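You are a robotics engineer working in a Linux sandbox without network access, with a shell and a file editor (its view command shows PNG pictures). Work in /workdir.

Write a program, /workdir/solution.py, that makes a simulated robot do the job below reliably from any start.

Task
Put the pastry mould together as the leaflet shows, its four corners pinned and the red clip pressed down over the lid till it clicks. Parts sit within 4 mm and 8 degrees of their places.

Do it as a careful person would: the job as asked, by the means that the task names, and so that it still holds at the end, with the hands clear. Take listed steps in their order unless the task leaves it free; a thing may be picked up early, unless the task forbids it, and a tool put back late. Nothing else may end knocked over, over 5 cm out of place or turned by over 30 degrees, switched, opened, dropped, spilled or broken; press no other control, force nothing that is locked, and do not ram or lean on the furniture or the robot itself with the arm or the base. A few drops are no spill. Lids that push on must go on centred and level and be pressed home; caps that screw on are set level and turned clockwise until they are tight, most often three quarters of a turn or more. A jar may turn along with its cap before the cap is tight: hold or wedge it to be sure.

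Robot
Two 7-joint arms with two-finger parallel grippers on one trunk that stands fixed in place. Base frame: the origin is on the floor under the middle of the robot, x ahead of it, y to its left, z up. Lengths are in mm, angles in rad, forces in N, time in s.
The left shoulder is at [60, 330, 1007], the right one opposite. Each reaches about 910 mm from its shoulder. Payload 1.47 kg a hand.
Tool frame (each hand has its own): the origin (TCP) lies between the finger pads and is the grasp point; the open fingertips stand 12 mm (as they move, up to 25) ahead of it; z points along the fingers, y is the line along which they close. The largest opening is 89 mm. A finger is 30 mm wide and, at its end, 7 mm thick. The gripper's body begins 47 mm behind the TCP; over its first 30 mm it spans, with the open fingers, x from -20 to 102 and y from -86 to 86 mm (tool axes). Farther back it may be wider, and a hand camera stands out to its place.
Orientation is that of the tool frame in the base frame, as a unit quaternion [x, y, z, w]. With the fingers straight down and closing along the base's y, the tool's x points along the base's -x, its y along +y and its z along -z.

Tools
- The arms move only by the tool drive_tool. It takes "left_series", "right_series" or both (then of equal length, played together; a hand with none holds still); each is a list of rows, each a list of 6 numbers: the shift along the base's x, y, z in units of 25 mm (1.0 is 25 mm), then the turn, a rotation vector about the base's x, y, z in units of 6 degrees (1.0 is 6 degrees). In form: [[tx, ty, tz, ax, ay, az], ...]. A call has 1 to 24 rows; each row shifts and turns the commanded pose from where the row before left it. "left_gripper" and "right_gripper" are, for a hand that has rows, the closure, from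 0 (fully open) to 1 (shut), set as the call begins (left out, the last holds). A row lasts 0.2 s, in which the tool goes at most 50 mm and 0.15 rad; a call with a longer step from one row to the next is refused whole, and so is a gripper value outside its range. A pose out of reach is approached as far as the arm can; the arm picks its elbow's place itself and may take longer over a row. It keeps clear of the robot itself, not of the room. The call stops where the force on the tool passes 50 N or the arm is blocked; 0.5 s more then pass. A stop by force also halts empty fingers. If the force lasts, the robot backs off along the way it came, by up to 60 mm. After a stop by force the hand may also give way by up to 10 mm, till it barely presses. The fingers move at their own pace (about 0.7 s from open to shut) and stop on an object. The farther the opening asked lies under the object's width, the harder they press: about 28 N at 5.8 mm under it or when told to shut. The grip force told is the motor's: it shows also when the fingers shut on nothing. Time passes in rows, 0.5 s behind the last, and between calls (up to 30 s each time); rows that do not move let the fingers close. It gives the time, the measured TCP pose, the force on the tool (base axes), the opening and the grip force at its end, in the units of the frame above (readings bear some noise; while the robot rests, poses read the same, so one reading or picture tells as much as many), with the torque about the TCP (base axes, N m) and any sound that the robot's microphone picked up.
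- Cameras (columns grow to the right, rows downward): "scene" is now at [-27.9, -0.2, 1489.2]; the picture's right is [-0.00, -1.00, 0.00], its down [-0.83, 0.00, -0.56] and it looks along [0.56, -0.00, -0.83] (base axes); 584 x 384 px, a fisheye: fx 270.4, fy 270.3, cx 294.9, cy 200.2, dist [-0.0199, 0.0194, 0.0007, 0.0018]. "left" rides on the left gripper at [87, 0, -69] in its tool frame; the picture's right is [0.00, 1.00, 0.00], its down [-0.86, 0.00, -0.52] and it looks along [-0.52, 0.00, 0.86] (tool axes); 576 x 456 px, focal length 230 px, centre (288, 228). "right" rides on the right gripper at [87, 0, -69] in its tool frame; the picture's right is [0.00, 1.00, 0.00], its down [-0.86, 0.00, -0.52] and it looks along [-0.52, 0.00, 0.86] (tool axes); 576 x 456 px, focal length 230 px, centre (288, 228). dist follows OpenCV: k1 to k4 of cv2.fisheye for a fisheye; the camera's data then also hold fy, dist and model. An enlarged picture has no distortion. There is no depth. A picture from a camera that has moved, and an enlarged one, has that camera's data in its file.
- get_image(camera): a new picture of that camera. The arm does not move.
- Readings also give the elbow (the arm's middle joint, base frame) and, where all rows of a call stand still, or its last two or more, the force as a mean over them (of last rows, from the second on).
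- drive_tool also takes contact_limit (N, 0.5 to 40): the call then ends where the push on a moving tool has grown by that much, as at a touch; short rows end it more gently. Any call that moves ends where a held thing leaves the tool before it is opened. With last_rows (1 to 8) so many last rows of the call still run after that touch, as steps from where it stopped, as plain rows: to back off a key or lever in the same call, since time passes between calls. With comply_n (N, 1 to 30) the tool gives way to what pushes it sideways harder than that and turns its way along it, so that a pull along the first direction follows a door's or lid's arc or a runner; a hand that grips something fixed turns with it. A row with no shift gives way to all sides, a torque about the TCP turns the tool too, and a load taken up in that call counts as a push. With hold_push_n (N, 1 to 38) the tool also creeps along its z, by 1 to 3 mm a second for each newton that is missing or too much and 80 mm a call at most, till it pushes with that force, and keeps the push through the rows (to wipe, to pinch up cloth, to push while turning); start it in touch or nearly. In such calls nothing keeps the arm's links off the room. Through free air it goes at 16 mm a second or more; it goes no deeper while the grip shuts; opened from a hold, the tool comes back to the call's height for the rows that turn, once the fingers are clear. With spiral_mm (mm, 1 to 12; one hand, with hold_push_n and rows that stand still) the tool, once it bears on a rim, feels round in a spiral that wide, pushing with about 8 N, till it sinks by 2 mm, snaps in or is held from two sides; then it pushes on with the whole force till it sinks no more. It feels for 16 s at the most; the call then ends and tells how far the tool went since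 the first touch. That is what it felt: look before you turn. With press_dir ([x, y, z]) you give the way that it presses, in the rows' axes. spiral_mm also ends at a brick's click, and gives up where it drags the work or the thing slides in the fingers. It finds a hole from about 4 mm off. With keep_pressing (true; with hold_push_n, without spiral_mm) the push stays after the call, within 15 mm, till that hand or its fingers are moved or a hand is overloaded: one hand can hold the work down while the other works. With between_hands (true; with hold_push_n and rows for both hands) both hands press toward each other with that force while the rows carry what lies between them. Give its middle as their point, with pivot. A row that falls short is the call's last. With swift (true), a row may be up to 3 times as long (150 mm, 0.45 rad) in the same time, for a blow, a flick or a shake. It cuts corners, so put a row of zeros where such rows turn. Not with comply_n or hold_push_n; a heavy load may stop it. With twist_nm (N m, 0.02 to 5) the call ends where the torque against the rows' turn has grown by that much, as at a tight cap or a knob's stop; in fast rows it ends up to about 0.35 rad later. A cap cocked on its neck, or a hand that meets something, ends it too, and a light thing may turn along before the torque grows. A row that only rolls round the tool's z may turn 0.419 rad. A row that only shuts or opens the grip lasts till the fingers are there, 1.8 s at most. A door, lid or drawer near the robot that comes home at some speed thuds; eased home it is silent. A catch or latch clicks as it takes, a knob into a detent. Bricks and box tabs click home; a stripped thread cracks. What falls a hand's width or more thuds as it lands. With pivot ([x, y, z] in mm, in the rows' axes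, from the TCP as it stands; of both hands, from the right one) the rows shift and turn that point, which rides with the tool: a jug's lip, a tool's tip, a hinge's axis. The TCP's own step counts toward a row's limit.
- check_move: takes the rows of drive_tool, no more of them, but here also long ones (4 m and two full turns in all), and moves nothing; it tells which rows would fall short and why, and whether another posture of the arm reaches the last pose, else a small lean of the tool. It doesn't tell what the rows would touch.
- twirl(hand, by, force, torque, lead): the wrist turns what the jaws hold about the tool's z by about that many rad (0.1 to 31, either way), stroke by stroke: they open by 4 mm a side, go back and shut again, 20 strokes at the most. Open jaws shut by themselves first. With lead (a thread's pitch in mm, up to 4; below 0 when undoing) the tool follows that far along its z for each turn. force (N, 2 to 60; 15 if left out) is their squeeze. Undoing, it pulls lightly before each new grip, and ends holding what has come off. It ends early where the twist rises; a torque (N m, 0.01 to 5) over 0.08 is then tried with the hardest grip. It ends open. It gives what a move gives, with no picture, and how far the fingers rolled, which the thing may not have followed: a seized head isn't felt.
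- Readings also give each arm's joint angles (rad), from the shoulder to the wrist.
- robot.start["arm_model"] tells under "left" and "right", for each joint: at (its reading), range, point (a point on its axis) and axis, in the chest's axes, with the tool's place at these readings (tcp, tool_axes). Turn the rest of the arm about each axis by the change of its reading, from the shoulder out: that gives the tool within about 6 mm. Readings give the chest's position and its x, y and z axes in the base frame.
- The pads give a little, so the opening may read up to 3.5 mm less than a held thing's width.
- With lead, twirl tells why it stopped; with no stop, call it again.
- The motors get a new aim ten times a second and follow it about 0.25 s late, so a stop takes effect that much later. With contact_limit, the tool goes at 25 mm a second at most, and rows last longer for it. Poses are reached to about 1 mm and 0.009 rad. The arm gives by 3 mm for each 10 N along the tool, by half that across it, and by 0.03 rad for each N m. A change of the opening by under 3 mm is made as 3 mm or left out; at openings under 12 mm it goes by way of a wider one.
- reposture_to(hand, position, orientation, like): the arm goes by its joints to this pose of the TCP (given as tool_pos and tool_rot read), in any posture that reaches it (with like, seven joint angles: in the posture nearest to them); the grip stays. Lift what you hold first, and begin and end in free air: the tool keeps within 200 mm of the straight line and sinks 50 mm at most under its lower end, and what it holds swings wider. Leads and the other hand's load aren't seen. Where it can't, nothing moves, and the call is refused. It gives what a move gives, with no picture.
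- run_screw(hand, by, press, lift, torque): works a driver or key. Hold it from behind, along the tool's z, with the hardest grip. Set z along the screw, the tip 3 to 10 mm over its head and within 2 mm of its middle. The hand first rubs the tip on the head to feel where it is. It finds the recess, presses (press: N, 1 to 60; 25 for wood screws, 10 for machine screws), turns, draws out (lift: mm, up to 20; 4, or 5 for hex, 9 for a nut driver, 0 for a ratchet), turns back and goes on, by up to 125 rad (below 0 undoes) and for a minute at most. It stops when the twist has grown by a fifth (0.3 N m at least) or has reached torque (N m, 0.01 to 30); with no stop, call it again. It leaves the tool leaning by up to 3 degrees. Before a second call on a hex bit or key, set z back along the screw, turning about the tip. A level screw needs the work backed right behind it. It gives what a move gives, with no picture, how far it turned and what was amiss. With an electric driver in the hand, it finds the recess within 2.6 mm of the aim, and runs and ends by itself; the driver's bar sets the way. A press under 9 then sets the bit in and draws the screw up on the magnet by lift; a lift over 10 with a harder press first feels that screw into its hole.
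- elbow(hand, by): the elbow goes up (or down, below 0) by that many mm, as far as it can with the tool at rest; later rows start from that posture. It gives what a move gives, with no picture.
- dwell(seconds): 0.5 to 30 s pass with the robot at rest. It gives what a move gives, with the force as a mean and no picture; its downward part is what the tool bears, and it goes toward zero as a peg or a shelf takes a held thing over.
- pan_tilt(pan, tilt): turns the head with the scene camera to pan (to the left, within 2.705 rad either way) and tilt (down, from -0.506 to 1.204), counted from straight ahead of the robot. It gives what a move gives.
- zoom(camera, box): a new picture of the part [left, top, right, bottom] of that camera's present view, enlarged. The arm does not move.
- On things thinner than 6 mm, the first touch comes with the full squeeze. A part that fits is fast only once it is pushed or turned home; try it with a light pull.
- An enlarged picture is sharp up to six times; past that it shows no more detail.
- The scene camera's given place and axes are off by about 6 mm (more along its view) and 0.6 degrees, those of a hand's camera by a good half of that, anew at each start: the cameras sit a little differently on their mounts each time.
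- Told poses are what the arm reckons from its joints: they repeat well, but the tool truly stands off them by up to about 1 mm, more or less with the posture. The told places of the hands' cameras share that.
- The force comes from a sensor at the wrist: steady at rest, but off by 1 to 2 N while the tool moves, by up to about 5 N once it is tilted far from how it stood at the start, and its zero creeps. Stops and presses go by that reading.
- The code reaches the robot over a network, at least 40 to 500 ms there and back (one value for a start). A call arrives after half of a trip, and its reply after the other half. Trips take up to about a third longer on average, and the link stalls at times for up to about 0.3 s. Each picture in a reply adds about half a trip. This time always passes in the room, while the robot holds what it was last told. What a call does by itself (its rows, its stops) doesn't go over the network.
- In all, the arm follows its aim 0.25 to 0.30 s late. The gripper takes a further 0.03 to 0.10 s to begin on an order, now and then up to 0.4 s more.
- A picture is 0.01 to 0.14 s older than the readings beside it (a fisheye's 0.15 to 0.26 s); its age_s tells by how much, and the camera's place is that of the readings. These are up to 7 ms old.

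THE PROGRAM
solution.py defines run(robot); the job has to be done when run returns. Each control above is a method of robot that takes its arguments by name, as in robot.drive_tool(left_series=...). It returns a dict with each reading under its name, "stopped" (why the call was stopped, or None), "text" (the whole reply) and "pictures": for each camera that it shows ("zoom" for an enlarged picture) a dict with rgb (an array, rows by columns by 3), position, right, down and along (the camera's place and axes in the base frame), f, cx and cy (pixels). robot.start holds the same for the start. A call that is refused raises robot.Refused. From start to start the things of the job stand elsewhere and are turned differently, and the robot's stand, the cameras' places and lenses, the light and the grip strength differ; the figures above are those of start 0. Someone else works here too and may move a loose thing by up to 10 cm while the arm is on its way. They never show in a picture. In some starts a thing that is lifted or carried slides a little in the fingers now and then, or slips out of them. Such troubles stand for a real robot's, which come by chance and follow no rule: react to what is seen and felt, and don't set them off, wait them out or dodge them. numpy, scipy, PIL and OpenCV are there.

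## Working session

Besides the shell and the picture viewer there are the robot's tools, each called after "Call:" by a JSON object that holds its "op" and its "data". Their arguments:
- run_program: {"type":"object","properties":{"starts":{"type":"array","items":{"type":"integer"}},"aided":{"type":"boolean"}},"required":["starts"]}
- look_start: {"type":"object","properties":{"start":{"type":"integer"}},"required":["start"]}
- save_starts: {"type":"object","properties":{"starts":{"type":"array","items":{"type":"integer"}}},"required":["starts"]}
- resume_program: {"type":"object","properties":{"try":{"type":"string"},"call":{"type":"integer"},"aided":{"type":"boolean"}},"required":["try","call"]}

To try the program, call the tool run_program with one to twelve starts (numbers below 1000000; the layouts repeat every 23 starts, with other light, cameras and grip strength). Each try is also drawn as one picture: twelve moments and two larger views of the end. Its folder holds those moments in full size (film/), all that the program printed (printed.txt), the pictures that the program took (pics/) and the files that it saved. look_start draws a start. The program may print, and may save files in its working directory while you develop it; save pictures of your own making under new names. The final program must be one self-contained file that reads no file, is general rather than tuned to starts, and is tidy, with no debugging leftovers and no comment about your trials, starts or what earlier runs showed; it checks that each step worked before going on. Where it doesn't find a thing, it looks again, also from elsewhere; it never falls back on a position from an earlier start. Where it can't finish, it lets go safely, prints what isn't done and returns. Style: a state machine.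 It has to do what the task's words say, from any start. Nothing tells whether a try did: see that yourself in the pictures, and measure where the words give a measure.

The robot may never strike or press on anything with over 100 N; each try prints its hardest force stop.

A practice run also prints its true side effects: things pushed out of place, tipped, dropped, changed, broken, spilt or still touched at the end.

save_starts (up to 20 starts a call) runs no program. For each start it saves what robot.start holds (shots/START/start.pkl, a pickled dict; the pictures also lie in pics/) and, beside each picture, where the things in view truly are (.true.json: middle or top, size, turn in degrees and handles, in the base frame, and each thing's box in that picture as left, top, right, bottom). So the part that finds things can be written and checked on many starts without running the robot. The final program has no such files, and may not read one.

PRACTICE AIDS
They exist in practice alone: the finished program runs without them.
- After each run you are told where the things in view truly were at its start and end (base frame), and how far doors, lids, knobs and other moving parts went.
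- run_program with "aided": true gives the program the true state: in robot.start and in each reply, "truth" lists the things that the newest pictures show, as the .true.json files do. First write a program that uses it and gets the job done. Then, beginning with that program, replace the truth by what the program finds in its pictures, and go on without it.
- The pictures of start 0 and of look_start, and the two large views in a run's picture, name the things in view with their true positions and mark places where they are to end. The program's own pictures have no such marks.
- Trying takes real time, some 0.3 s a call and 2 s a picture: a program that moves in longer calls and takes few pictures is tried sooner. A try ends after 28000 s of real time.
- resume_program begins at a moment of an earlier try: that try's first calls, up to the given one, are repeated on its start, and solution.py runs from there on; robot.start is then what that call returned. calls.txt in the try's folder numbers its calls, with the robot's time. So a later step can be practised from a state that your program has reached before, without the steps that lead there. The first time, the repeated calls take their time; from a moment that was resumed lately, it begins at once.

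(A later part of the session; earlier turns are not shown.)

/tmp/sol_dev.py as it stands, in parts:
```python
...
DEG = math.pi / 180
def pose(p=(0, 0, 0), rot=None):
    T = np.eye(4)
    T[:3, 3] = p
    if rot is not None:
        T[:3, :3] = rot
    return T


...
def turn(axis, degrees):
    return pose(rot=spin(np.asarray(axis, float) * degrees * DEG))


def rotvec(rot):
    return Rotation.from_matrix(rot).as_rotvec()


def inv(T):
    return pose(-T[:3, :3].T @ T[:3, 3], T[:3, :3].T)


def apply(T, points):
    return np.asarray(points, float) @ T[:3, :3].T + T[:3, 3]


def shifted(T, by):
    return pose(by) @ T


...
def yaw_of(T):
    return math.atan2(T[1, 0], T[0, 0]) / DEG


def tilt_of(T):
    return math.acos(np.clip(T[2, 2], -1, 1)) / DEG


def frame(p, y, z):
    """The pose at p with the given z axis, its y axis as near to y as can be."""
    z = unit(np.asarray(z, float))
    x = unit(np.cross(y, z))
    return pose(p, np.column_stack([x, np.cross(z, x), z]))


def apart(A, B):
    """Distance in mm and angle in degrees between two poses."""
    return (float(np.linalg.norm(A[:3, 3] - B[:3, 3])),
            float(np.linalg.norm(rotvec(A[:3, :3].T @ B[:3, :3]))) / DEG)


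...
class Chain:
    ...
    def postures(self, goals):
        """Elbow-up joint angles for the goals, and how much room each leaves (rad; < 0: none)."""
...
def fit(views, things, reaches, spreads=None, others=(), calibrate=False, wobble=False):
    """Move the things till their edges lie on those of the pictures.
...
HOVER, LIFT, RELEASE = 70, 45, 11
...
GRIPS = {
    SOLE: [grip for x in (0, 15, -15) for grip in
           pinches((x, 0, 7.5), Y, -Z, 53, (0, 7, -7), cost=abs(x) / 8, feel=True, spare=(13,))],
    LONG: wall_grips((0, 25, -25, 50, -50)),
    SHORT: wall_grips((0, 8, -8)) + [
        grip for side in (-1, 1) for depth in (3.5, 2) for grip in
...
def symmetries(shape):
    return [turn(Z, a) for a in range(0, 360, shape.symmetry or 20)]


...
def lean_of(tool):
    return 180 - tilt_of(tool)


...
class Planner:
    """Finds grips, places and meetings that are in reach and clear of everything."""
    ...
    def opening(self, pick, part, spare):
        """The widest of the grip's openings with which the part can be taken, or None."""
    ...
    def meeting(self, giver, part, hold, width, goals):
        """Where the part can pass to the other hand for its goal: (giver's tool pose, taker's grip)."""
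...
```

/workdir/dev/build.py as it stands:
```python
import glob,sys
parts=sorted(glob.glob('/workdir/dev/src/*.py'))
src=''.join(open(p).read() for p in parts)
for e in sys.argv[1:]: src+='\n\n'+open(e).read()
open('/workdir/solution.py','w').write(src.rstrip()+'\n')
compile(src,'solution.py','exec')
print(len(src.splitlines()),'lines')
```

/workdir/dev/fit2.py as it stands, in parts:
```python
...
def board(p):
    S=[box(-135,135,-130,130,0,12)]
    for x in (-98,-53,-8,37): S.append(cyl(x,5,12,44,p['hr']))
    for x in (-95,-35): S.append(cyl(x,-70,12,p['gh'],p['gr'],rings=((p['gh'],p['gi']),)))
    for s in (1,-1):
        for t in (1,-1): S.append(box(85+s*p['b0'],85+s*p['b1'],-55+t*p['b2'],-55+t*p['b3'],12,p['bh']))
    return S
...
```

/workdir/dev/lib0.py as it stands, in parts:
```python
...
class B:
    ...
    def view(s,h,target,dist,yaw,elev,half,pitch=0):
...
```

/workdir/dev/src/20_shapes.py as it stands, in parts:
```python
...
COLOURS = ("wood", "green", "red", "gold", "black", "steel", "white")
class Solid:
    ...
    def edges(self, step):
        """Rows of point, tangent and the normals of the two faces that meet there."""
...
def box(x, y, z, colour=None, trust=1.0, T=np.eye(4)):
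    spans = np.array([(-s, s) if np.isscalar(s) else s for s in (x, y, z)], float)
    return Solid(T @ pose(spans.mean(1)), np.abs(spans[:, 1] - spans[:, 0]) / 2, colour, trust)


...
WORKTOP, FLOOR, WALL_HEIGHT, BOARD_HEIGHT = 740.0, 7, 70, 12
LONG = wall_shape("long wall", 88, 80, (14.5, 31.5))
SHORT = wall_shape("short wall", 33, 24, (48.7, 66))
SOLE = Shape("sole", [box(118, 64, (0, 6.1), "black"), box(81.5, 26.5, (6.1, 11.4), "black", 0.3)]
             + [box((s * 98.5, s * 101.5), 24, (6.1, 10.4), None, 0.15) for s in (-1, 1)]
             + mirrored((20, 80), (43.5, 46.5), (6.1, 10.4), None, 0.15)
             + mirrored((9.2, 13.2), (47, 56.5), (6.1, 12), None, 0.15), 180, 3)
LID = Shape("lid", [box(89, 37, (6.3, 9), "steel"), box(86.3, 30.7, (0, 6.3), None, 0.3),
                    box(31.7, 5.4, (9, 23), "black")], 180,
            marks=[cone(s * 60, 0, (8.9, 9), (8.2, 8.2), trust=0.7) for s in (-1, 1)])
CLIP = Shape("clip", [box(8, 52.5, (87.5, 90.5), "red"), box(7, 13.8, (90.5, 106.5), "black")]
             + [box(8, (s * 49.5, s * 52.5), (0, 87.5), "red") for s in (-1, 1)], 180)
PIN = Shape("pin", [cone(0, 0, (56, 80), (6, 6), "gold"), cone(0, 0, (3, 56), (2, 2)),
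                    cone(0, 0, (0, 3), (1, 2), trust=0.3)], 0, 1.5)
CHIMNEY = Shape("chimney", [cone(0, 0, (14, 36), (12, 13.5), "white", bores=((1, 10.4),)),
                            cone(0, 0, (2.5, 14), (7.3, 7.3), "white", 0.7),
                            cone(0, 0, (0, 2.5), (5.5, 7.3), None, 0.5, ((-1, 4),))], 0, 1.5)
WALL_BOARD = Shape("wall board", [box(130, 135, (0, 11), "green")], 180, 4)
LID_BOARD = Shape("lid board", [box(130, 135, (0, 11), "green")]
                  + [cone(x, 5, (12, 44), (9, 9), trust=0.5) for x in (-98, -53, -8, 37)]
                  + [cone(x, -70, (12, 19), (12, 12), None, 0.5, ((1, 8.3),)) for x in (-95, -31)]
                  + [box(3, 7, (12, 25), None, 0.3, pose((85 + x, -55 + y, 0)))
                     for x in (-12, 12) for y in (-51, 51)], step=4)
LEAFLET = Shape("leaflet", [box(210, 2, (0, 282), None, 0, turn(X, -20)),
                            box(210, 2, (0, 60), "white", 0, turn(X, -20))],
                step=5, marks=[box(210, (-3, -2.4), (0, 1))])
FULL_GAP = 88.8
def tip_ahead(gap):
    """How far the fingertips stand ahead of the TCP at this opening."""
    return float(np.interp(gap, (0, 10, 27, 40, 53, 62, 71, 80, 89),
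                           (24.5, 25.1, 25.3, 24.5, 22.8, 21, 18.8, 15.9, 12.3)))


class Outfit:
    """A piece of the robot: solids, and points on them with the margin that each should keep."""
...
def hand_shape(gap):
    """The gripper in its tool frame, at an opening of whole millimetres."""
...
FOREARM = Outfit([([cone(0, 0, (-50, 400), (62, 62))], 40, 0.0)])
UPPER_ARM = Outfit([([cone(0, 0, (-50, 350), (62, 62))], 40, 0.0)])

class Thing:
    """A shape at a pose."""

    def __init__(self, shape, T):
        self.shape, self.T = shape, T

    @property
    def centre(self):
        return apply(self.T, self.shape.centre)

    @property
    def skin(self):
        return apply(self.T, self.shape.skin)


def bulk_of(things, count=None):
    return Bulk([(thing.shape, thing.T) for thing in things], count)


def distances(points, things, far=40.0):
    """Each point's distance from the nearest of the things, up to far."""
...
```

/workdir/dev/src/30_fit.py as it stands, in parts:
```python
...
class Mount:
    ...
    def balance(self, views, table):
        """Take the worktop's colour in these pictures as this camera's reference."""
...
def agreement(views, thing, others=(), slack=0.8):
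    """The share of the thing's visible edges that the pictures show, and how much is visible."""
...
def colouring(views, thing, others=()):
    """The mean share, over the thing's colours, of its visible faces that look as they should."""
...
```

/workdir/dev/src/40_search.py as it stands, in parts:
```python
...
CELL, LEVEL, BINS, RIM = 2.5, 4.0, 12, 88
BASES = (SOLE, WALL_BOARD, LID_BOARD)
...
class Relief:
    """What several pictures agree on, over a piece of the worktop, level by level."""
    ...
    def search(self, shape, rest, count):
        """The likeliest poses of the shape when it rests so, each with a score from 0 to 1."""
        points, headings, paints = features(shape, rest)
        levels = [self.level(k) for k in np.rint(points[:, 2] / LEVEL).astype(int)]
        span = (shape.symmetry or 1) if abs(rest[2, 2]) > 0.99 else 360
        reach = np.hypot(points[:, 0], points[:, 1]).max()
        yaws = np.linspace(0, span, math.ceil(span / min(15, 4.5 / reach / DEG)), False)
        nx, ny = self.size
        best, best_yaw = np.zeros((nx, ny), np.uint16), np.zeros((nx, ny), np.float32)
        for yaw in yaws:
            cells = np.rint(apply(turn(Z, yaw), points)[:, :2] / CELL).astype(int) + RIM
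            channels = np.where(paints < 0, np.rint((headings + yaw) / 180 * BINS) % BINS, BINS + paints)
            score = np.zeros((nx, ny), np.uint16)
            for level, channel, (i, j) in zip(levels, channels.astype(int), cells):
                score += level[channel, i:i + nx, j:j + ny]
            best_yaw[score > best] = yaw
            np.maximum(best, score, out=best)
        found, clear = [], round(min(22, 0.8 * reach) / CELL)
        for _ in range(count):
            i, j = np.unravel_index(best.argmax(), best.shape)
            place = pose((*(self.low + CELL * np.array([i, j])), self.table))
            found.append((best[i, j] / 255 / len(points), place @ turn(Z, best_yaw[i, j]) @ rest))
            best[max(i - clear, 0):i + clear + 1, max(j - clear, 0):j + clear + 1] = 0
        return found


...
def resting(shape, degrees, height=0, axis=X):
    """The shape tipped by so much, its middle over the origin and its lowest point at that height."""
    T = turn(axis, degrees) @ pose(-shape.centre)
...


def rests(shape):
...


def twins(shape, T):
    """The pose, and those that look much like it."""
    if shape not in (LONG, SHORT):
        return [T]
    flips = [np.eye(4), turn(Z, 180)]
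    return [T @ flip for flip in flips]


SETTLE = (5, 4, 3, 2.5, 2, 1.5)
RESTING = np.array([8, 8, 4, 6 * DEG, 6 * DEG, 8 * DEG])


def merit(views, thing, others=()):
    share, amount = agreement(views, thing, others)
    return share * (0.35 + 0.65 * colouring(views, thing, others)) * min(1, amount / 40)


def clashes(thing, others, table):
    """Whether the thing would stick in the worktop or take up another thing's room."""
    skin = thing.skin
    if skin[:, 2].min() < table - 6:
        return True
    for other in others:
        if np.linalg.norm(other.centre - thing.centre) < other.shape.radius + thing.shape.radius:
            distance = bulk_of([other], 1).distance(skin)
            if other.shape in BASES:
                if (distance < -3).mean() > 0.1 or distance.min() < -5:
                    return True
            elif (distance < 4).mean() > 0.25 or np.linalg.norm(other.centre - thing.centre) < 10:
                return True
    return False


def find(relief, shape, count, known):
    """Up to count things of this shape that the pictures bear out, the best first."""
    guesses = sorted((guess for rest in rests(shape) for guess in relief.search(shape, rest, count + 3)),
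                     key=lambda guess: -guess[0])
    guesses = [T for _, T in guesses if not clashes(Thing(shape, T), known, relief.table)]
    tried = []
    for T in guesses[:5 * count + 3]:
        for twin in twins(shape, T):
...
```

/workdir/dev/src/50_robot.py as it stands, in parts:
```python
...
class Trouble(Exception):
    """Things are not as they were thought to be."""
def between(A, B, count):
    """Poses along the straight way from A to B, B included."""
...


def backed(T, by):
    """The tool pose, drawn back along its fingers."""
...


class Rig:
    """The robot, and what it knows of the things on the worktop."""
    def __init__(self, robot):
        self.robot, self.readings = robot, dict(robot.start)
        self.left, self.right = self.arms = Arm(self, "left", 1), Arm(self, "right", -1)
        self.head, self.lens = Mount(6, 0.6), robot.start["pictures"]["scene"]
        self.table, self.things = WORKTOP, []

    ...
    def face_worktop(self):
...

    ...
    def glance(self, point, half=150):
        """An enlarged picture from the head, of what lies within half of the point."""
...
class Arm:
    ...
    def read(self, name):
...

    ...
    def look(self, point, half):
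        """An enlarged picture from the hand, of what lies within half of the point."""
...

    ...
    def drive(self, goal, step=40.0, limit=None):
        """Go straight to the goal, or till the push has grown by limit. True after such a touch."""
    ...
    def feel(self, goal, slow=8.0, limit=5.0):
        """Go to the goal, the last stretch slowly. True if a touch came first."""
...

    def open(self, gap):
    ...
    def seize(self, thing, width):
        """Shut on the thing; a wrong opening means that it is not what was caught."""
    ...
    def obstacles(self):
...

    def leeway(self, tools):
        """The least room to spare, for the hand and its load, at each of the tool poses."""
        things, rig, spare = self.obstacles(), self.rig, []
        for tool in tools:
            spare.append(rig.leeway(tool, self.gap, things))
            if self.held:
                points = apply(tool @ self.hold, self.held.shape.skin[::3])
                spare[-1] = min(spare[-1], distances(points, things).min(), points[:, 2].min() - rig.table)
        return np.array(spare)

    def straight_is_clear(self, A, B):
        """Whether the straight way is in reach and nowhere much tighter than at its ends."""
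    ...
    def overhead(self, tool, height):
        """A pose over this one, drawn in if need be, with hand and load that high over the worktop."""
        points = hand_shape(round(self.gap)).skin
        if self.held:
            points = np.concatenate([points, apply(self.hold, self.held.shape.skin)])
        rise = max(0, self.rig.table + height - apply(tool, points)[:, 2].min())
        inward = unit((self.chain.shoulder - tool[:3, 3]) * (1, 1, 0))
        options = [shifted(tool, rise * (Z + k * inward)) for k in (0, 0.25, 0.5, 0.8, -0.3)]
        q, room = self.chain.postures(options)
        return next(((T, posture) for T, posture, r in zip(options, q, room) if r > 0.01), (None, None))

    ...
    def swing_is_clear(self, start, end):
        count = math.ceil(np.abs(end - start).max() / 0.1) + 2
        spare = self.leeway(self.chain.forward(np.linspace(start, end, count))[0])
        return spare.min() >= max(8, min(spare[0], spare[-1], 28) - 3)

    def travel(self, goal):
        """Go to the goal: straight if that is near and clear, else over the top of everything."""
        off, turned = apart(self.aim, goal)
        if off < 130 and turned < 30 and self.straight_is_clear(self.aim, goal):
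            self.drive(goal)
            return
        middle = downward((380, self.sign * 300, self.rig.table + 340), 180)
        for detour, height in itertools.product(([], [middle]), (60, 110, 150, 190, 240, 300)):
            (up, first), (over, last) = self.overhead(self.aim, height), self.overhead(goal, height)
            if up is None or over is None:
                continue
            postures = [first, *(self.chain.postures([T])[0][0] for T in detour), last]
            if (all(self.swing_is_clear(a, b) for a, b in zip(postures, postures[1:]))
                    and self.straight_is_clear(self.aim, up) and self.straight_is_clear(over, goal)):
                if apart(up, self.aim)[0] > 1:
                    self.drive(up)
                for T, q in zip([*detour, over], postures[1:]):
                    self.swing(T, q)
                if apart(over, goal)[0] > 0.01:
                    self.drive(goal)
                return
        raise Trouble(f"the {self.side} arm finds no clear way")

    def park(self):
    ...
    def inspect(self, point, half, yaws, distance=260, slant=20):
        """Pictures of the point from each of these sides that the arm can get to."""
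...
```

```bash
cd /workdir; python3 - <<'E'
p='dev/src/40_search.py'; s=open(p).read()
s=s.replace("found, clear = [], round(min(22, 0.8 * reach) / CELL)","found, clear = [], round((120 if shape in BASES else min(22, 0.8 * reach)) / CELL)")
a=s.index('def twins(shape, T):')
s=s[:a]+'''def twins(shape, T):
    """The pose, and the one that looks much like it."""
    return [T, T @ turn(Z, 180)] if shape in (LONG, SHORT, LID_BOARD) else [T]


SETTLE = (5, 4, 3, 2.5, 2, 1.5)
RESTING = np.array([8, 8, 4, 6 * DEG, 6 * DEG, 8 * DEG])
FLAT = np.array([15, 15, 0.05, 0.01 * DEG, 0.01 * DEG, 10 * DEG])


def merit(views, thing, others=()):
    """How well the pictures bear the thing out, from 0 to 1."""
    share, amount = agreement(views, thing, others)
    return share * (0.35 + 0.65 * colouring(views, thing, others)) * min(1, amount / 40)


def enough(shape):
    return 0.24 if shape is PIN else 0.3


def best_fit(views, shape, guesses, others, spread=None):
    """Each guess fitted to the pictures, as (merit, thing), the best first."""
    spread = (FLAT if shape in BASES else RESTING) if spread is None else spread
    tried = []
    for T in guesses:
        thing = Thing(shape, T)
        fit(views, [thing], SETTLE, [spread], others)
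        tried.append((merit(views, thing, others), thing))
    return sorted(tried, key=lambda entry: -entry[0])


def clashes(thing, others, table):
    """Whether the thing would stick in the worktop or take up another thing's room."""
    skin = thing.skin
    if skin[:, 2].min() < table - 6:
        return True
    for other in others:
        gap = np.linalg.norm(other.centre - thing.centre)
        if gap < other.shape.radius + thing.shape.radius:
            distance = bulk_of([other], 1).distance(skin)
            if other.shape in BASES:
                if (distance < -2.5).mean() > 0.1 or distance.min() < -5:
                    return True
            elif (distance < 4).mean() > 0.3 or gap < 10:
                return True
    return False


def find(relief, shape, count, known, hints=()):
    """Up to count things of this shape that the pictures bear out, the best first."""
    guesses = sorted((guess for rest in rests(shape) for guess in relief.search(shape, rest, count + 3)),
                     key=lambda guess: -guess[0])
    guesses = [T for _, T in guesses if not clashes(Thing(shape, T), known, relief.table)]
    guesses = [twin for T in [*hints, *guesses[:5 * count + 3]] for twin in twins(shape, T)]
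    found = []
    for worth, thing in best_fit(relief.views, shape, guesses, known):
        if len(found) < count and worth > enough(shape) and not clashes(thing, known + found, relief.table):
            found.append(thing)
    return found


def find_leaflet(relief):
    """The leaflet stands at the back with its face to the robot."""
    T = relief.search(LEAFLET, np.eye(4), 1)[0][1]
    return Thing(LEAFLET, T if T[0, 1] > 0 else T @ turn(Z, 180))


class Worktop:
    """How far each point lies inside the worktop's edges."""

    def __init__(self, relief):
        level = relief.level(0)[BINS:, RIM:-RIM, RIM:-RIM]
        wood = ndimage.binary_opening(level[COLOURS.index("wood")] > 110, iterations=4)
        top = ndimage.binary_closing(np.pad(wood | (level[COLOURS.index("green")] > 128), 12), iterations=12)
        self.low = relief.low - 12 * CELL
        self.inside = ndimage.distance_transform_edt(ndimage.binary_fill_holes(top)) * CELL

    def inset(self, points):
        cells = (np.asarray(points)[..., :2] - self.low) / CELL
        return ndimage.map_coordinates(self.inside, np.moveaxis(cells, -1, 0), order=0)


'''
open(p,'w').write(s)

p='dev/src/50_robot.py'; s=open(p).read()
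s=s.replace('''    def leeway(self, tools):
        """The least room to spare, for the hand and its load, at each of the tool poses."""
        things, rig, spare = self.obstacles(), self.rig, []
        for tool in tools:
            spare.append(rig.leeway(tool, self.gap, things))
            if self.held:
                points = apply(tool @ self.hold, self.held.shape.skin[::3])
                spare[-1] = min(spare[-1], distances(points, things).min(), points[:, 2].min() - rig.table)
        return np.array(spare)
''','''    def extent(self):
        """Points on the hand and its load, in the tool frame, and their margins."""
        hand = hand_shape(round(self.gap))
        load = apply(self.hold, self.held.shape.skin[::3]) if self.held else np.zeros((0, 3))
        return np.concatenate([hand.skin, load]), np.concatenate([hand.margin, np.zeros(len(load))])

    def leeway(self, tools, floor=0):
        """The least room to spare, for the hand and its load, at each of the tool poses."""
        things, (skin, margin) = self.obstacles(), self.extent()
        ways = (apply(tool, skin) for tool in tools)
        return np.array([(np.minimum(distances(points, things), points[:, 2] - self.rig.table - floor)
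                          - margin).min() for points in ways])
''')
s=s.replace('''        points = hand_shape(round(self.gap)).skin
        if self.held:
            points = np.concatenate([points, apply(self.hold, self.held.shape.skin)])
        rise = max(0, self.rig.table + height - apply(tool, points)[:, 2].min())
''','''        rise = max(0, self.rig.table + height - apply(tool, self.extent()[0])[:, 2].min())
''')
s=s.replace("np.linspace(start, end, count))[0])","np.linspace(start, end, count))[0], 70)")
s=s.replace("(60, 110, 150, 190, 240, 300)","(105, 150, 190, 240, 300)")
s=s.replace("self.table, self.things = WORKTOP, []","self.table, self.things = WORKTOP, [Thing(UNSEEN, pose((0, 0, WORKTOP)))]")
open(p,'w').write(s)
p='dev/src/20_shapes.py'; s=open(p).read()
s=s.replace('''

class Thing:''','''UNSEEN = Outfit([([box((250, 1100), 800, (0, 135)), box((790, 1100), 800, (0, 270))], 400, 0.0)])


class Thing:''')
open(p,'w').write(s)
E
cat > dev/src/70_job.py <<'E'
# ---------------------------------------------------------------- the job

PARTS = {SOLE: 1, LID_BOARD: 1, WALL_BOARD: 1, LID: 1, CLIP: 1, LONG: 2, SHORT: 2, PIN: 4, CHIMNEY: 2}
WHOLE_TOP = (230, -520), (930, 700)
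SEATED = np.array([0.8, 0.8, 0.4, 0.6 * DEG, 0.6 * DEG, 0.5 * DEG])
ATTEMPTS = 9


class Place:
    """A part's place in the mould.

    seat is its pose on the sole. stations are the stops on the way in, as shifts from the seat.
    hole, where a part goes into another, is that other's place and the hole's mouth in its frame.
    """

    def __init__(self, shape, seat, stations, slack, hole=None):
        self.shape, self.seat, self.stations, self.slack, self.hole = shape, seat, stations, slack, hole
        self.part, self.attempts = None, 0

    def goal(self, sole):
        T = sole.T @ self.seat
        if self.hole and self.hole[0].part:
            mouths = apply(self.hole[0].part.T, self.hole[1])
            T[:2, 3] = mouths[np.linalg.norm(mouths - T[:3, 3], axis=1).argmin(), :2]
        return T

    def misfit(self, part, sole):
        """The part's shift (in the seat's axes) and turn in degrees from where it belongs."""
        off = inv(self.goal(sole)) @ part.T
        shift = apply(off, part.shape.centre) - part.shape.centre
        if not part.shape.symmetry:
            return shift, tilt_of(off)
        return shift, min(apart(off, symmetry)[1] for symmetry in symmetries(part.shape))

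    def holds(self, part, sole):
        shift, angle = self.misfit(part, sole)
        return part.shape is self.shape and angle < 5.5 and (np.abs(shift) < self.slack).all()


def leaflet_steps(sole):
    """The places in the leaflet's order; of two alike, the far one first."""
    def far_first(places):
        return sorted(places, key=lambda place: -place.goal(sole)[0, 3])

    longs = [Place(LONG, turn(Z, a) @ pose((0, 35, FLOOR)), [(0, 0, 55), (0, 0, 9)], (1.5, 2.3, 1.8))
             for a in (0, 180)]
    shorts = [Place(SHORT, turn(Z, a) @ pose((0, 90, FLOOR)), [(0, 4, 100), (0, 4, 9), (0, 0.3, 7)],
                    (2.0, 2.5, 1.8)) for a in (90, 270)]
    pins = [Place(PIN, short.seat @ pose((x, 6.5, 10)), [(0, 0, 90), (0, 0, 62)], (3, 3, 2.5),
                  (short, [(-41.5, 6.5, 66), (41.5, 6.5, 66)])) for short in shorts for x in (-41.5, 41.5)]
    lid = Place(LID, pose((0, 0, FLOOR + WALL_HEIGHT - 6.3)), [(0, 0, 60), (0, 0, 26)], (3.3, 3.3, 1.8))
    clip = Place(CLIP, pose((0, 0, FLOOR)), [(0, 0, 110), (0, 0, 12)], (3, 3.3, 2))
    chimneys = [Place(CHIMNEY, lid.seat @ pose((x, 0, -5)), [(0, 0, 55), (0, 0, 20)], (2.5, 2.5, 2),
                      (lid, [(-60, 0, 9), (60, 0, 9)])) for x in (-60, 60)]
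    return far_first(longs) + shorts + far_first(pins) + [lid, clip] + chimneys


class Job:
    """The state machine: each state does its work, checks it and returns the next state."""

    def __init__(self, robot):
        self.rig = Rig(robot)
        self.planner = Planner(self.rig)
        self.worktop = self.place = self.part = self.pick = self.arm = self.goals = None
        self.places, self.sole_set, self.surveys, self.troubles = [], False, 0, 0

    def run(self):
        state = self.begin
        while state:
            try:
                state = state()
            except Trouble as trouble:
                print(f"Looking again: {trouble}.")
                self.troubles += 1
                state = self.recover if self.troubles < 30 else self.give_up

    # -- what is known

    def all_of(self, shape):
        return [thing for thing in self.rig.things if thing.shape is shape]

    @property
    def sole(self):
        return self.all_of(SOLE)[0]

    @property
    def seated(self):
        return [place.part for place in self.places if place.part]

    @property
    def loose(self):
        return [thing for thing in self.rig.things
                if thing.shape in GRIPS and thing.shape is not SOLE and thing not in self.seated]

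    def without(self, thing):
        return [other for other in self.rig.things if other is not thing]

    def confirm(self, thing, views):
        """Fit the thing to new pictures where it was last seen. False if they do not show it there."""
        worth, fitted = best_fit(views, thing.shape, twins(thing.shape, thing.T), self.without(thing))[0]
        if worth < enough(thing.shape):
            return False
        thing.T = fitted.T
        return True

    def is_gone(self, thing, views):
        """Whether the pictures show the thing's place well, but not the thing."""
        return (agreement(views, thing, self.rig.things)[1] > 60
                and best_fit(views, thing.shape, [thing.T], self.without(thing))[0][0]
                < 0.6 * enough(thing.shape))

    def take_stock(self, views, low, high):
        """Bring the list of things up to date within this part of the worktop."""
        rig, relief = self.rig, Relief(views, self.rig.table, low, high)
        mould = [(part, inv(self.sole.T) @ part.T) for part in self.seated] if self.all_of(SOLE) else []
        for shape, count in PARTS.items():
            hints = [place.goal(self.sole) for place in self.places
                     if place.shape is shape and self.all_of(SOLE)]
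            for thing in self.all_of(shape):
                inside = ((thing.centre[:2] > low) & (thing.centre[:2] < high)).all()
                steady = thing in self.seated or shape in BASES
                if inside and not self.confirm(thing, views) and (not steady or self.is_gone(thing, views)):
                    rig.things.remove(thing)
            missing = count - len(self.all_of(shape))
            if missing:
                found = find(relief, shape, missing, rig.things, hints)
                rig.things += found
                if shape is SOLE and found:
                    self.follow_sole(found[0], mould)
        if self.all_of(SOLE):
            self.check_places()

    def follow_sole(self, sole, mould):
        """The sole was moved, with what stood on it."""
        if self.sole_set and sole.T[:3, 0] @ self.sole_way < 0:
            sole.T = sole.T @ turn(Z, 180)
        for part, on_sole in mould:
            part.T = sole.T @ on_sole

    def check_places(self):
        for place in self.places:
            if place.part and (place.part not in self.rig.things or not place.holds(place.part, self.sole)):
                place.part = None

    def free_spots(self, shape, rests_, clear):
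        """Poses on the bare worktop for a part, the roomiest that both arms reach first."""
        rig, scored = self.rig, []
        things = self.without(self.part)
        for rest in rests_:
            outline = apply(rest, shape.skin)
            outline = outline[np.unique(np.rint(outline / (9, 9, 40)), axis=0, return_index=True)[1]]
            rim = outline[cv2.convexHull(np.float32(outline[:, :2]), returnPoints=False)[:, 0]]
            for x, y in itertools.product(range(300, 661, 15), range(-360, 461, 20)):
                T = pose((x, y, rig.table))
                corners = apply(T, rim)
                far = [np.hypot(*(corners - arm.chain.shoulder)[:, :2].T).max() for arm in rig.arms]
                inset = self.worktop.inset(corners).min()
                cost = (max(0, max(far) - 620) / (25 if shape is SOLE else 120)
                        + max(0, min(far) - 560) / 40 + max(0, 130 - inset) / 45)
                if inset > 22:
                    scored.append((cost, T @ rest, apply(T, outline)))
        spots = []
        for cost, T, points in sorted(scored, key=lambda entry: entry[0]):
            if len(spots) > 40 and cost > spots[0][0] + 2:
                break
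            room = min(distances(points, [thing], 60).min() + 25 * (thing.shape in BASES[1:])
                       for thing in things)
            if room > clear:
                spots.append((cost + max(0, 60 - room) / 15, T))
        return [T for _, T in sorted(spots, key=lambda entry: entry[0])]

    def aside(self, part):
        """Lists of poses in which the part may be put down for a new grip, the better list first."""
        shape = part.shape
        stands = [[turn(Z, yaw) @ resting(shape, 0) for yaw in (0, 90, 180, 270)]] if shape is not PIN else []
        lies = [[turn(Z, yaw) @ resting(shape, 86) for yaw in (0, 180, 35, 215, 145, 325)]]
        lists = []
        for rests_ in stands + (lies if not shape.symmetry else []):
            spots = self.free_spots(shape, rests_[:2] if shape.symmetry else rests_[:1], 40)[:40:10]
            lists.append([pose(T[:3, 3] - rests_[0][:3, 3]) @ rest if not shape.symmetry else T @ flip
                          for T in spots for rest, flip in zip(rests_, itertools.cycle((np.eye(4), turn(Z, 180))))])
        return lists

    # -- looking

    def begin(self):
        for arm in self.rig.arms:
            arm.open(FULL_GAP)
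            arm.park()
        self.rig.face_worktop()
        return self.survey

    def survey(self):
        """Look over the whole worktop, from other sides each time."""
        rig, swerve = self.rig, (0, 30, -30, 15)[self.surveys % 4]
        self.surveys += 1
        if self.surveys > 6:
            return self.give_up
        for arm in rig.arms:
            arm.park()
        views = [rig.glance((570, y + swerve, rig.table), 290) for y in (430, 80, -270)]
        for arm, lines in ((rig.left, (560, 380, 200)), (rig.right, (-300, -50))):
            arm.open(FULL_GAP)
            for y, yaw in zip(lines, (110, 250, 110)):
                views += arm.inspect((490, y + swerve, rig.table), 240, [yaw + swerve], 420, 0)
            for y in lines[::-1]:
                views += arm.inspect((760, y + swerve, rig.table), 240, [180 + swerve], 430, -12)
            arm.park()
        if self.worktop is None and not self.first_sight(views):
            return self.survey
        self.take_stock(views, *WHOLE_TOP)
        return self.choose

    def first_sight(self, views):
        """Line the cameras up on the sole and the boards, and find the worktop's edges and the leaflet."""
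        rig = self.rig
        for mount in (rig.head, rig.left.mount, rig.right.mount):
            mount.balance([view for view in views if view.mount is mount], rig.table)
        relief = Relief(views, rig.table, *WHOLE_TOP)
        bases = [Thing(shape, T) for shape, count in ((SOLE, 1), (WALL_BOARD, 2))
                 for _, T in relief.search(shape, np.eye(4), count)]
        fit(views, bases, (16, 14, 12, 8, 6, 4, 3, 2, 2, 1.5, 1.5, 1.5), [FLAT] * 3, calibrate=True)
        if min(merit(views, base) for base in bases) < 0.25:
            return False
        guesses = [board.T @ turn(Z, a) for board in bases[1:] for a in (0, 90, 180, 270)]
        lid_board = max((Thing(LID_BOARD, T) for T in guesses), key=lambda board: merit(views, board))
        wall_board = max(bases[1:], key=lambda board: np.linalg.norm(board.centre - lid_board.centre))
        back = Relief(views, rig.table, (lid_board.centre[0] + 140, -520), (1050, 700))
        self.worktop = Worktop(relief)
        rig.things = [bases[0], lid_board, wall_board, find_leaflet(back)]
        return True

    def seek(self):
        """Look closely round the place where the part was last."""
        rig, point = self.rig, np.array([*self.part.centre[:2], self.rig.table + 20])
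        arm = min(rig.arms, key=lambda arm: np.linalg.norm(point - arm.chain.shoulder))
        for each in rig.arms:
            each.park()
        views = [rig.glance(point, 240)]
        arm.open(FULL_GAP)
        views += arm.inspect(point, 190, np.array([100, 180, 260]) + 17 * (self.troubles % 3 - 1), 340, 14)
        self.take_stock(views, point[:2] - 170, point[:2] + 170)
        return self.choose

    def calibrate(self):
        """Line all three cameras up on the sole where it now lies."""
        rig, sole = self.rig, self.sole
        views = []
        for arm in (self.arm, rig.other(self.arm)):
            arm.open(FULL_GAP)
            views += arm.inspect(sole.centre, 140, (90, 180, 270, -arm.sign * 320))
            arm.park()
        views += [rig.glance(sole.centre)] + [rig.glance((570, y, rig.table), 290) for y in (430, -270)]
        bases = [thing for thing in rig.things if thing.shape in BASES]
        for base in bases:
            base.T = pose((*base.T[:2, 3], rig.table)) @ turn(Z, yaw_of(base.T))
        fit(views, bases, (8, 6, 4, 3, 2, 2, 1.5, 1.5, 1.5), [FLAT] * len(bases), self.loose, True, True)
        if merit(views, sole, rig.things) < enough(SOLE):
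            raise Trouble("the sole is not where it was put")
        self.sole_set, self.sole_way, self.places = True, sole.T[:3, 0], leaflet_steps(sole)
        self.take_stock(views[-3:] + views[:-3], *WHOLE_TOP) if False else None
        return self.choose

    def gauge(self, arm, views, mould=()):
        """Measure how the hand holds its part, against the mould if that is in the pictures."""
        part, others = arm.held, self.without(arm.held)
        spread = np.kron(np.eye(2), arm.T[:3, :3]) * (4, 1, 4, 0.8 * DEG, 5 * DEG, 0.8 * DEG)
        pad = arm.T @ pose((0, 0, tip_ahead(arm.gap) - 8))
        slid = [pad @ pose((x, 0, z)) @ turn(Y, angle) @ inv(pad) @ part.T
                for x in (0, -6, 6) for z in (0, 5, 11) for angle in (0, -6, 6, -13, 13, -22, 22, -33, 33)]
        worth, fitted = best_fit(views, part.shape, [part.T], others, spread)[0]
        if worth < 0.5:
            slid.sort(key=lambda T: -agreement(views, Thing(part.shape, T), others, 2.0)[0])
            rival, thing = best_fit(views, part.shape, slid[:4], others, spread)[0]
            if rival > worth + 0.04:
                worth, fitted = rival, thing
        if worth < 0.6 * enough(part.shape):
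            raise Trouble(f"the {part.shape.name} is not seen in the hand")
        part.T = fitted.T
        if mould:
            spreads = [None if thing.shape is SOLE else SEATED for thing in mould]
            fit(views, [*mould, part], (3, 2.5, 2, 1.5, 1.2, 1.2), [*spreads, spread], wobble=True)
        arm.hold = inv(arm.T) @ part.T

    def mould_views(self, arm, part):
        half = part.shape.radius + 25
        return [arm.look(part.centre - 0.3 * half * Z, half), self.rig.glance(self.sole.centre + 50 * Z)]

    # -- deciding

    def choose(self):
        """Pick the next part, and the way to take it."""
        if not self.all_of(SOLE):
            return self.survey
        if not self.sole_set:
            return self.choose_sole_move()
        self.place = next((place for place in self.places if not place.part), None)
        if self.place is None:
            return self.finish
        self.place.attempts += 1
        parts = [thing for thing in self.loose if thing.shape is self.place.shape]
        if self.place.attempts > ATTEMPTS:
            return self.give_up
        if not parts:
            return self.survey
        goal = self.place.goal(self.sole)
        parts.sort(key=lambda part: np.linalg.norm(part.centre - goal[:3, 3]))
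        if self.plan(parts, [goal]):
            return self.approach
        return self.make_room(parts)

    def choose_sole_move(self):
        sole = self.sole
        reach = Thing(sole.shape, sole.T)
        riders = [thing for thing in self.loose
                  if distances(thing.skin * (1, 1, 0) + (sole.T[2, 3] + 3) * Z, [reach]).min() < 2]
        self.place = None
        if riders:
            return self.approach if self.plan(riders, None) else self.give_up
        self.part = sole
        spots = self.free_spots(SOLE, [turn(Z, 90)], 30)[:60]
        lifted = shifted(sole.T, 22 * Z)
        spots = [min((T @ s for s in symmetries(SOLE)), key=lambda T: apart(T, sole.T)[1]) for T in spots]
        clear = (T for T in spots if all(
            distances(apply(step, SOLE.skin[::5]), self.without(sole)).min() > 7
            for step in between(lifted, shifted(T, 22 * Z), 12)))
        spots = list(itertools.islice(clear, 2)) or spots[:2]
        return self.approach if self.plan([sole], spots) else self.make_room([sole])

    def make_room(self, parts):
        """No grip was found: put the nearest thing aside, or else look again."""
        near = [(distances(part.skin[::3], [thing], 80).min(), k)
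                for part in parts for k, thing in enumerate(self.loose) if thing not in parts]
        near = [self.loose[k] for gap, k in sorted(near) if gap < 45]
        self.place = None
        if near and self.plan(near, None):
            return self.approach
        self.part = parts[0]
        raise Trouble(f"no hand can take the {self.part.shape.name}")

    def plan(self, parts, goals):
        """Find a grip on one of the parts that leads to the goals (None: aside), the plainest way first."""
        planner = self.planner

        def direct(pick, goals):
            option = planner.place(pick.arm, self.part, inv(pick.grip.T), pick.grip.width, goals)
            return option and option[0]

        def passed(pick, goals):
            option = planner.meeting(pick.arm, self.part, inv(pick.grip.T), pick.grip.width, goals)
            return option and 0.0

        for onward, is_aside in ((direct, False), (passed, False), (direct, True), (passed, True)):
            for self.part in parts:
                lists = self.aside(self.part) if is_aside else [goals] * (goals is not None)
                for self.goals in lists if onward is direct or self.part.shape.symmetry else ():
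                    self.pick = planner.pick(self.part, functools.partial(onward, goals=self.goals))
                    if self.pick:
                        self.is_aside = is_aside
                        return True
        return False

    # -- handling

    def approach(self):
        """Go over the part and see that it, and what stands round it, is still there."""
        rig, part, pick = self.rig, self.part, self.pick
        self.arm = arm = pick.arm
        rig.other(arm).park()
        views = []
        if tilt_of(part.T) > 10 or part.shape is SOLE:
            views += arm.inspect(part.centre, part.shape.radius + 25, (120, 240), 220)
        arm.open(pick.gap)
        arm.travel(backed(pick.tool(part), HOVER))
        views += [arm.look(part.centre, part.shape.radius + 25), rig.glance(part.centre, 200)]
        before = part.T
        if not self.confirm(part, views):
            raise Trouble(f"the {part.shape.name} is not where it was")
        if not part.shape.symmetry:
            part.T = frame(part.T[:3, 3], before[:3, 1], part.T[:3, 2])
        gone = [thing for thing in self.loose if thing is not part and self.is_gone(thing, views[-1:])]
        if gone and self.troubles % 2 == 0:
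            raise Trouble(f"the {gone[0].shape.name} is not where it was")
        if apart(before, part.T)[1] > 25 or self.planner.opening(pick, part, 0.5) is None:
            return self.choose
        return self.grasp

    def grasp(self):
        rig, arm, part, pick = self.rig, self.arm, self.part, self.pick
        grip, tool = pick.grip, pick.tool(part)
        arm.open(min(pick.gap, self.planner.opening(pick, part, 0.5)))
        arm.drive(backed(tool, 45))
        touched = arm.feel(backed(tool, -9 if grip.feel else 0), 16 if grip.feel else 6)
        short = (inv(tool) @ arm.T)[2, 3]
        if touched and short < (-7 if grip.feel else -3.5):
            raise Trouble(f"the hand met something on its way to the {part.shape.name}")
        if touched and part.shape is SOLE:
            rig.table = apply(arm.T, hand_shape(round(arm.gap)).skin)[:, 2].min() - FLOOR
        if touched:
            arm.drive(backed(arm.aim, 0.5 + max(0, tip_ahead(grip.width) - tip_ahead(arm.gap))
                             + (arm.gap - grip.width) / 4 * abs(math.sin(grip.skew * DEG))))
        was = part.T
        part.T = arm.T @ inv(grip.T)
        try:
            arm.seize(part, grip.width)
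        except Trouble:
            part.T = was
            raise
        if part.shape is SOLE:
            arm.drive(shifted(arm.aim, 22 * Z), 6)
        elif arm.drive(shifted(arm.aim, LIFT * Z), 5, 25):
            raise Trouble(f"the {part.shape.name} is stuck")
        return self.carry

    def carry(self):
        """With the part in hand: on to its goal, to the other hand, or back down."""
        arm, part, planner = self.arm, self.part, self.planner
        option = planner.place(arm, part, arm.hold, arm.width, self.goals)
        if option:
            self.goal = option[1]
            return self.insert if self.place and not self.is_aside else self.set_down
        self.meeting = part.shape.symmetry and planner.meeting(arm, part, arm.hold, arm.width, self.goals)
        if self.meeting:
            return self.hand_over
        raise Trouble(f"the {part.shape.name} cannot be set down as it is held")

    def hand_over(self):
        rig, part, giver = self.rig, self.part, self.arm
        taker, (give, grip) = rig.other(giver), self.meeting
        half = part.shape.radius + 20
        giver.travel(give)
        views = [giver.look(part.centre, half), rig.glance(part.centre)]
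        self.gauge(giver, views)
        taker.open(grip.gaps[0])
        taker.travel(backed(part.T @ grip.T, HOVER))
        self.gauge(giver, views + [taker.look(part.centre, half)])
        tool = part.T @ grip.T
        taker.drive(backed(tool, 50))
        if taker.feel(tool, 6) and apart(taker.T, tool)[0] > 4:
            taker.drive(backed(tool, HOVER))
            raise Trouble(f"the {taker.side} hand met something at the {part.shape.name}")
        taker.seize(part, grip.width)
        giver.open(giver.width + RELEASE)
        self.arm, taker.hold = taker, inv(grip.T)
        giver.drive(backed(giver.aim, HOVER), 15)
        giver.park()
        return self.carry

    def let_go(self, arm):
        arm.open(min(arm.width + RELEASE, FULL_GAP))
        arm.drive(backed(arm.aim, HOVER), 12)

    def set_down(self):
        """Put the part on the bare worktop."""
        arm, part = self.arm, self.part
        if part.shape is SOLE:
            over = shifted(self.goal, 22 * Z) @ inv(arm.hold)
            if arm.straight_is_clear(arm.aim, over):
                arm.drive(over, 15)
            else:
                arm.travel(over)
        else:
            arm.travel(shifted(self.goal, 45 * Z) @ inv(arm.hold))
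            self.gauge(arm, [arm.look(part.centre, part.shape.radius + 25), self.rig.glance(part.centre)])
            arm.drive(shifted(self.goal, 20 * Z) @ inv(arm.hold))
        arm.feel(shifted(self.goal, -8 * Z) @ inv(arm.hold), 16, 7 if part.shape is SOLE else 4)
        self.let_go(arm)
        return self.calibrate if part.shape is SOLE else self.seek

    def insert(self):
        """Bring the part down into its place, measuring it against the mould at each station."""
        arm, part, place, sole = self.arm, self.part, self.place, self.sole
        relabel = inv(place.goal(sole)) @ self.goal
        relabel[:3, 3] = 0

        def tool_at(shift):
            return place.goal(sole) @ pose(shift) @ relabel @ inv(arm.hold)

        def line_up(station):
            for _ in range(3):
                self.gauge(arm, self.mould_views(arm, part), [sole] + self.seated)
                off, turned = apart(part.T, tool_at(station) @ arm.hold)
                if off < 0.6 and turned < 0.5:
                    return
                if not self.planner.place(arm, part, arm.hold, arm.width, [place.goal(sole)]):
                    raise Trouble(f"the {part.shape.name} has slid too far in the hand")
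                arm.drive(tool_at(station), 5, 6)
                if off < 2.5 and turned < 2:
                    return

        arm.travel(tool_at(place.stations[0]))
        line_up(place.stations[0])
        for station in place.stations[1:]:
            if arm.drive(tool_at(station), 5, 5):
                raise Trouble(f"the {part.shape.name} met something over its place")
            line_up(station)
        last = np.array(place.stations[-1], float)
        for nudge in ((0, 0), (0, 0), (0, 0.9), (0, -0.9), (0.9, 0), (-0.9, 0)):
            arm.drive(tool_at((*nudge, last[2])), 5, 6)
            arm.feel(tool_at((*nudge, -4)), 12)
            if place.misfit(part, sole)[0][2] < (4.5 if part.shape is CLIP else 1.8):
                return self.press if part.shape is CLIP else self.release
            arm.drive(tool_at((*nudge, last[2])), 5)
            line_up(last)
        raise Trouble(f"the {part.shape.name} does not go into its place")

    def press(self):
        """Push the clip down till it clicks."""
        arm = self.arm
        arm.drive(shifted(arm.aim, -16 * Z), 1.0, 40)
        return self.release

    def release(self):
        """Let go, and see that the part sits as it should."""
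        arm, part, place, sole = self.arm, self.part, self.place, self.sole
        self.let_go(arm)
        views = self.mould_views(arm, part)
        mould = [sole] + self.seated
        fit(views, [*mould, part], (4, 3, 2, 1.5, 1.2, 1.2), [None] + [SEATED] * len(self.seated) + [3 * SEATED],
            wobble=True)
        if merit(views, part, mould) < 0.8 * enough(part.shape):
            raise Trouble(f"the {part.shape.name} is not seen in its place")
        if place.holds(part, sole):
            place.part = part
        return self.choose

    # -- trouble and the end

    def recover(self):
        """Put down what is held, draw back and look again."""
        rig = self.rig
        for arm in sorted(rig.arms, key=lambda arm: arm.held is not None):
            if arm.held and rig.other(arm).held is not arm.held:
                self.put_away(arm)
            elif apart(arm.T, arm.home)[0] > 30:
                arm.open(max(arm.gap, (arm.width or 0) + RELEASE if arm.held else 14))
                self.draw_back(arm)
        return self.seek if self.part is not None and self.worktop else self.survey

    def draw_back(self, arm):
        options = [backed(arm.aim, HOVER), shifted(arm.aim, HOVER * Z), backed(arm.aim, 30)]
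        room = arm.chain.postures(options)[1]
        for T in [T for T, r in zip(options, room) if r >= 0][:1]:
            arm.drive(T, 12)

    def put_away(self, arm):
        """Set the held part on a free spot, as well as the hold allows."""
        self.arm, self.part = arm, arm.held
        arm.drive(shifted(arm.aim, 30 * Z), 6)
        part = self.part
        as_held = pose(rot=part.T[:3, :3]) @ pose(-part.shape.centre)
        as_held = shifted(as_held, -Z * apply(as_held, part.shape.skin)[:, 2].min())
        for goals in self.aside(part) + [self.free_spots(part.shape, [as_held], 30)[:40:5]]:
            option = self.planner.place(arm, part, arm.hold, arm.width, goals)
            if option:
                arm.travel(shifted(option[1], 40 * Z) @ inv(arm.hold))
                break
        arm.feel(shifted(arm.aim, Z * (self.rig.table - 10 - part.skin[:, 2].min())), 25)
        self.let_go(arm)

    def finish(self):
        """Look the finished mould over from all sides."""
        rig, sole = self.rig, self.sole
        arm = self.arm
        arm.open(FULL_GAP)
        views = arm.inspect(sole.centre + 60 * Z, 130, (90, 180, 270), 260, 30)
        arm.park()
        views.append(rig.glance(sole.centre + 50 * Z))
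        fit(views, [sole] + self.seated, (3, 2, 1.5), [None] + [2 * SEATED] * len(self.seated), wobble=True)
        self.check_places()
        if all(place.part for place in self.places):
            print("The mould is put together.")
            return None
        return self.choose

    def give_up(self):
        """Let go safely and tell what is left to do."""
        for arm in self.rig.arms:
            try:
                if arm.held:
                    self.put_away(arm)
                arm.park()
            except Trouble as trouble:
                arm.open(FULL_GAP)
                print(f"The {arm.side} arm stays where it is: {trouble}.")
        left = [place.shape.name for place in self.places if not place.part]
        print("Not done:", ", ".join(left) if self.places else "the whole mould")
        return None


def run(robot):
    Job(robot).run()
E
cat > dev/hook.py <<'E'
# ---- dev only: logging
import time as _t, pickle as _pk
np.set_printoptions(precision=1,suppress=True,linewidth=200)
_LOG=open('log.txt','w'); _VIEWS=[]
def _log(*a): print(*a,file=_LOG,flush=True)
class _S: n=0; job=None; truth={}; sounds=[]
_call=Rig.call
def call(self,control,**a):
    _S.n+=1
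    r=_call(self,control,**a)
    for t in r.get('truth') or []: _S.truth.setdefault(t['name'],[]); _S.last=r['truth']
    snd=[l for l in r['text'].split('\n') if 'sound' in l.lower() or 'click' in l.lower() or 'thud' in l.lower()]
    if control in('drive_tool','reposture_to') :
        h=a.get('hand') or ('left' if 'left_series' in a else 'right')
        _log('     #%d %.0fs %s %s n%s %s'%(_S.n,r['clock'],control[:5],h[0],len(a.get(h+'_series',[])),{k:v for k,v in a.items() if k in('contact_limit','hold_push_n')} or ''),r[h+'_tool_pos'],'F',r[h+'_ft_force'],'gap',r[h+'_finger_gap'],('STOP '+r['stopped'][:150]) if r['stopped'] else '',*snd)
    elif snd: _log('     #%d'%_S.n,*snd)
    return r
Rig.call=call
_zoom=Rig.zoom
def zoom(self,camera,mount,*a):
    v=_zoom(self,camera,mount,*a); v.n=_S.n; v.cam=camera; return v
Rig.zoom=zoom
def _desc(th): return '%s %s yaw %.1f tilt %.1f'%(th.shape.name,th.centre,yaw_of(th.T),tilt_of(th.T))
def _dump(tag,views,things):
    _VIEWS.append((tag,_S.n,[(v.n,v.cam,v.T,v.told,v.mount.wood,[(next(k for k,s in (('fore',FOREARM),('upper',UPPER_ARM),(None,h.shape)) if s is h.shape) or round(2*abs(h.shape.solids[0].T[1,3])-6.5),h.T) for h in v.hands]) for v in views],[(t.shape.name,t.T.copy()) for t in things if hasattr(t.shape,'name')]))
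    _pk.dump(_VIEWS,open('fits.pkl','wb'))
def _wrap(name):
    f=getattr(Job,name)
    def g(self,*a,**k):
        _S.job=self; t=_t.process_time()
        _log('== %s #%d'%(name,_S.n),self.part.shape.name if self.part else '')
        try: r=f(self,*a,**k)
        except Trouble as e: _log('!! TROUBLE',e); raise
        if name=='choose' and r==self.approach:
            p=self.pick; _log('  plan',_desc(self.part),p.arm.side,'w',p.grip.width,'gap',p.gap,'skew',p.grip.skew,'feel',p.grip.feel,'lean %.0f cost %.1f'%(lean_of(p.tool(self.part)),p.cost),'aside',self.is_aside,'%.1fs'%(_t.process_time()-t))
        if name=='release': _log('  misfit',*self.place.misfit(self.part,self.sole),'OK' if self.place.part else 'NOT OK')
        if name in('calibrate','survey'): _log('  table %.1f'%self.rig.table,*[np.r_[m.error[:3],m.error[3:]/DEG*10] for m in(self.rig.head,self.rig.left.mount,self.rig.right.mount)],_desc(self.sole) if self.all_of(SOLE) else '')
        if name=='finish':
            for p in self.places:
                if p.part: _log('  final',p.shape.name,*p.misfit(p.part,self.sole))
        return r
    setattr(Job,name,g)
for _n in 'survey seek calibrate choose approach grasp carry hand_over set_down insert press release recover finish give_up put_away'.split():
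    if hasattr(Job,_n): _wrap(_n)
_bf=best_fit
def best_fit(views,shape,guesses,others,spread=None):
    r=_bf(views,shape,guesses,others,spread); _S.bf=[round(m,2) for m,_ in r[:3]]; return r
_confirm=Job.confirm
def confirm(self,thing,views):
    b=thing.T; r=_confirm(self,thing,views); _log('  confirm',_desc(thing),'moved %.1f %.1f'%apart(b,thing.T),*_S.bf,r); _dump('confirm',views,self.rig.things); return r
Job.confirm=confirm
_gone=Job.is_gone
def is_gone(self,thing,views):
    _S.bf=None; r=_gone(self,thing,views)
    if _S.bf and _S.bf[0]<0.25: _log('  gone?',_desc(thing),*_S.bf,r)
    return r
Job.is_gone=is_gone
_gauge=Job.gauge
def gauge(self,arm,views,mould=()):
    b=arm.hold
    try: _gauge(self,arm,views,mould)
    finally: _dump('gauge',views,self.rig.things)
    d=arm.hold@inv(b); c=apply(b,arm.held.shape.centre)
    _log('  gauge #%d'%_S.n,'d',apply(d,c)-c,rotvec(d[:3,:3])/DEG,'m %.2f'%merit(views,arm.held,self.rig.things),'sole %.2f'%merit(views,self.sole,self.rig.things) if mould else '',*(self.place.misfit(arm.held,self.sole)[:1] if mould else ()),'wob',*[np.r_[v.error[:3],v.error[3:]/DEG*10] for v in views if mould])
Job.gauge=gauge
_stock=Job.take_stock
def take_stock(self,views,low,high):
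    old=list(self.rig.things); t=_t.process_time(); _stock(self,views,low,high)
    for th in self.rig.things:
        if th not in old: _log('  found',_desc(th),'%.2f'%merit(views,th,self.rig.things))
    for th in old:
        if th not in self.rig.things: _log('  lost',_desc(th))
    _log('  stock %.0fs'%(_t.process_time()-t)); _dump('stock',views,self.rig.things)
Job.take_stock=take_stock
_mv=Job.mould_views
def mould_views(self,arm,part):
    v=_mv(self,arm,part); _S.mv=v; return v
Job.mould_views=mould_views
_rel=Job.release
def release(self):
    try: return _rel(self)
    finally: _dump('release',_S.mv,self.rig.things); _log('  merit %.2f'%merit(_S.mv,self.part,self.rig.things))
Job.release=release
E
sed -i '/if False else None/d' dev/src/70_job.py
python3 dev/build.py dev/hook.py
```

```text
2045 lines
```

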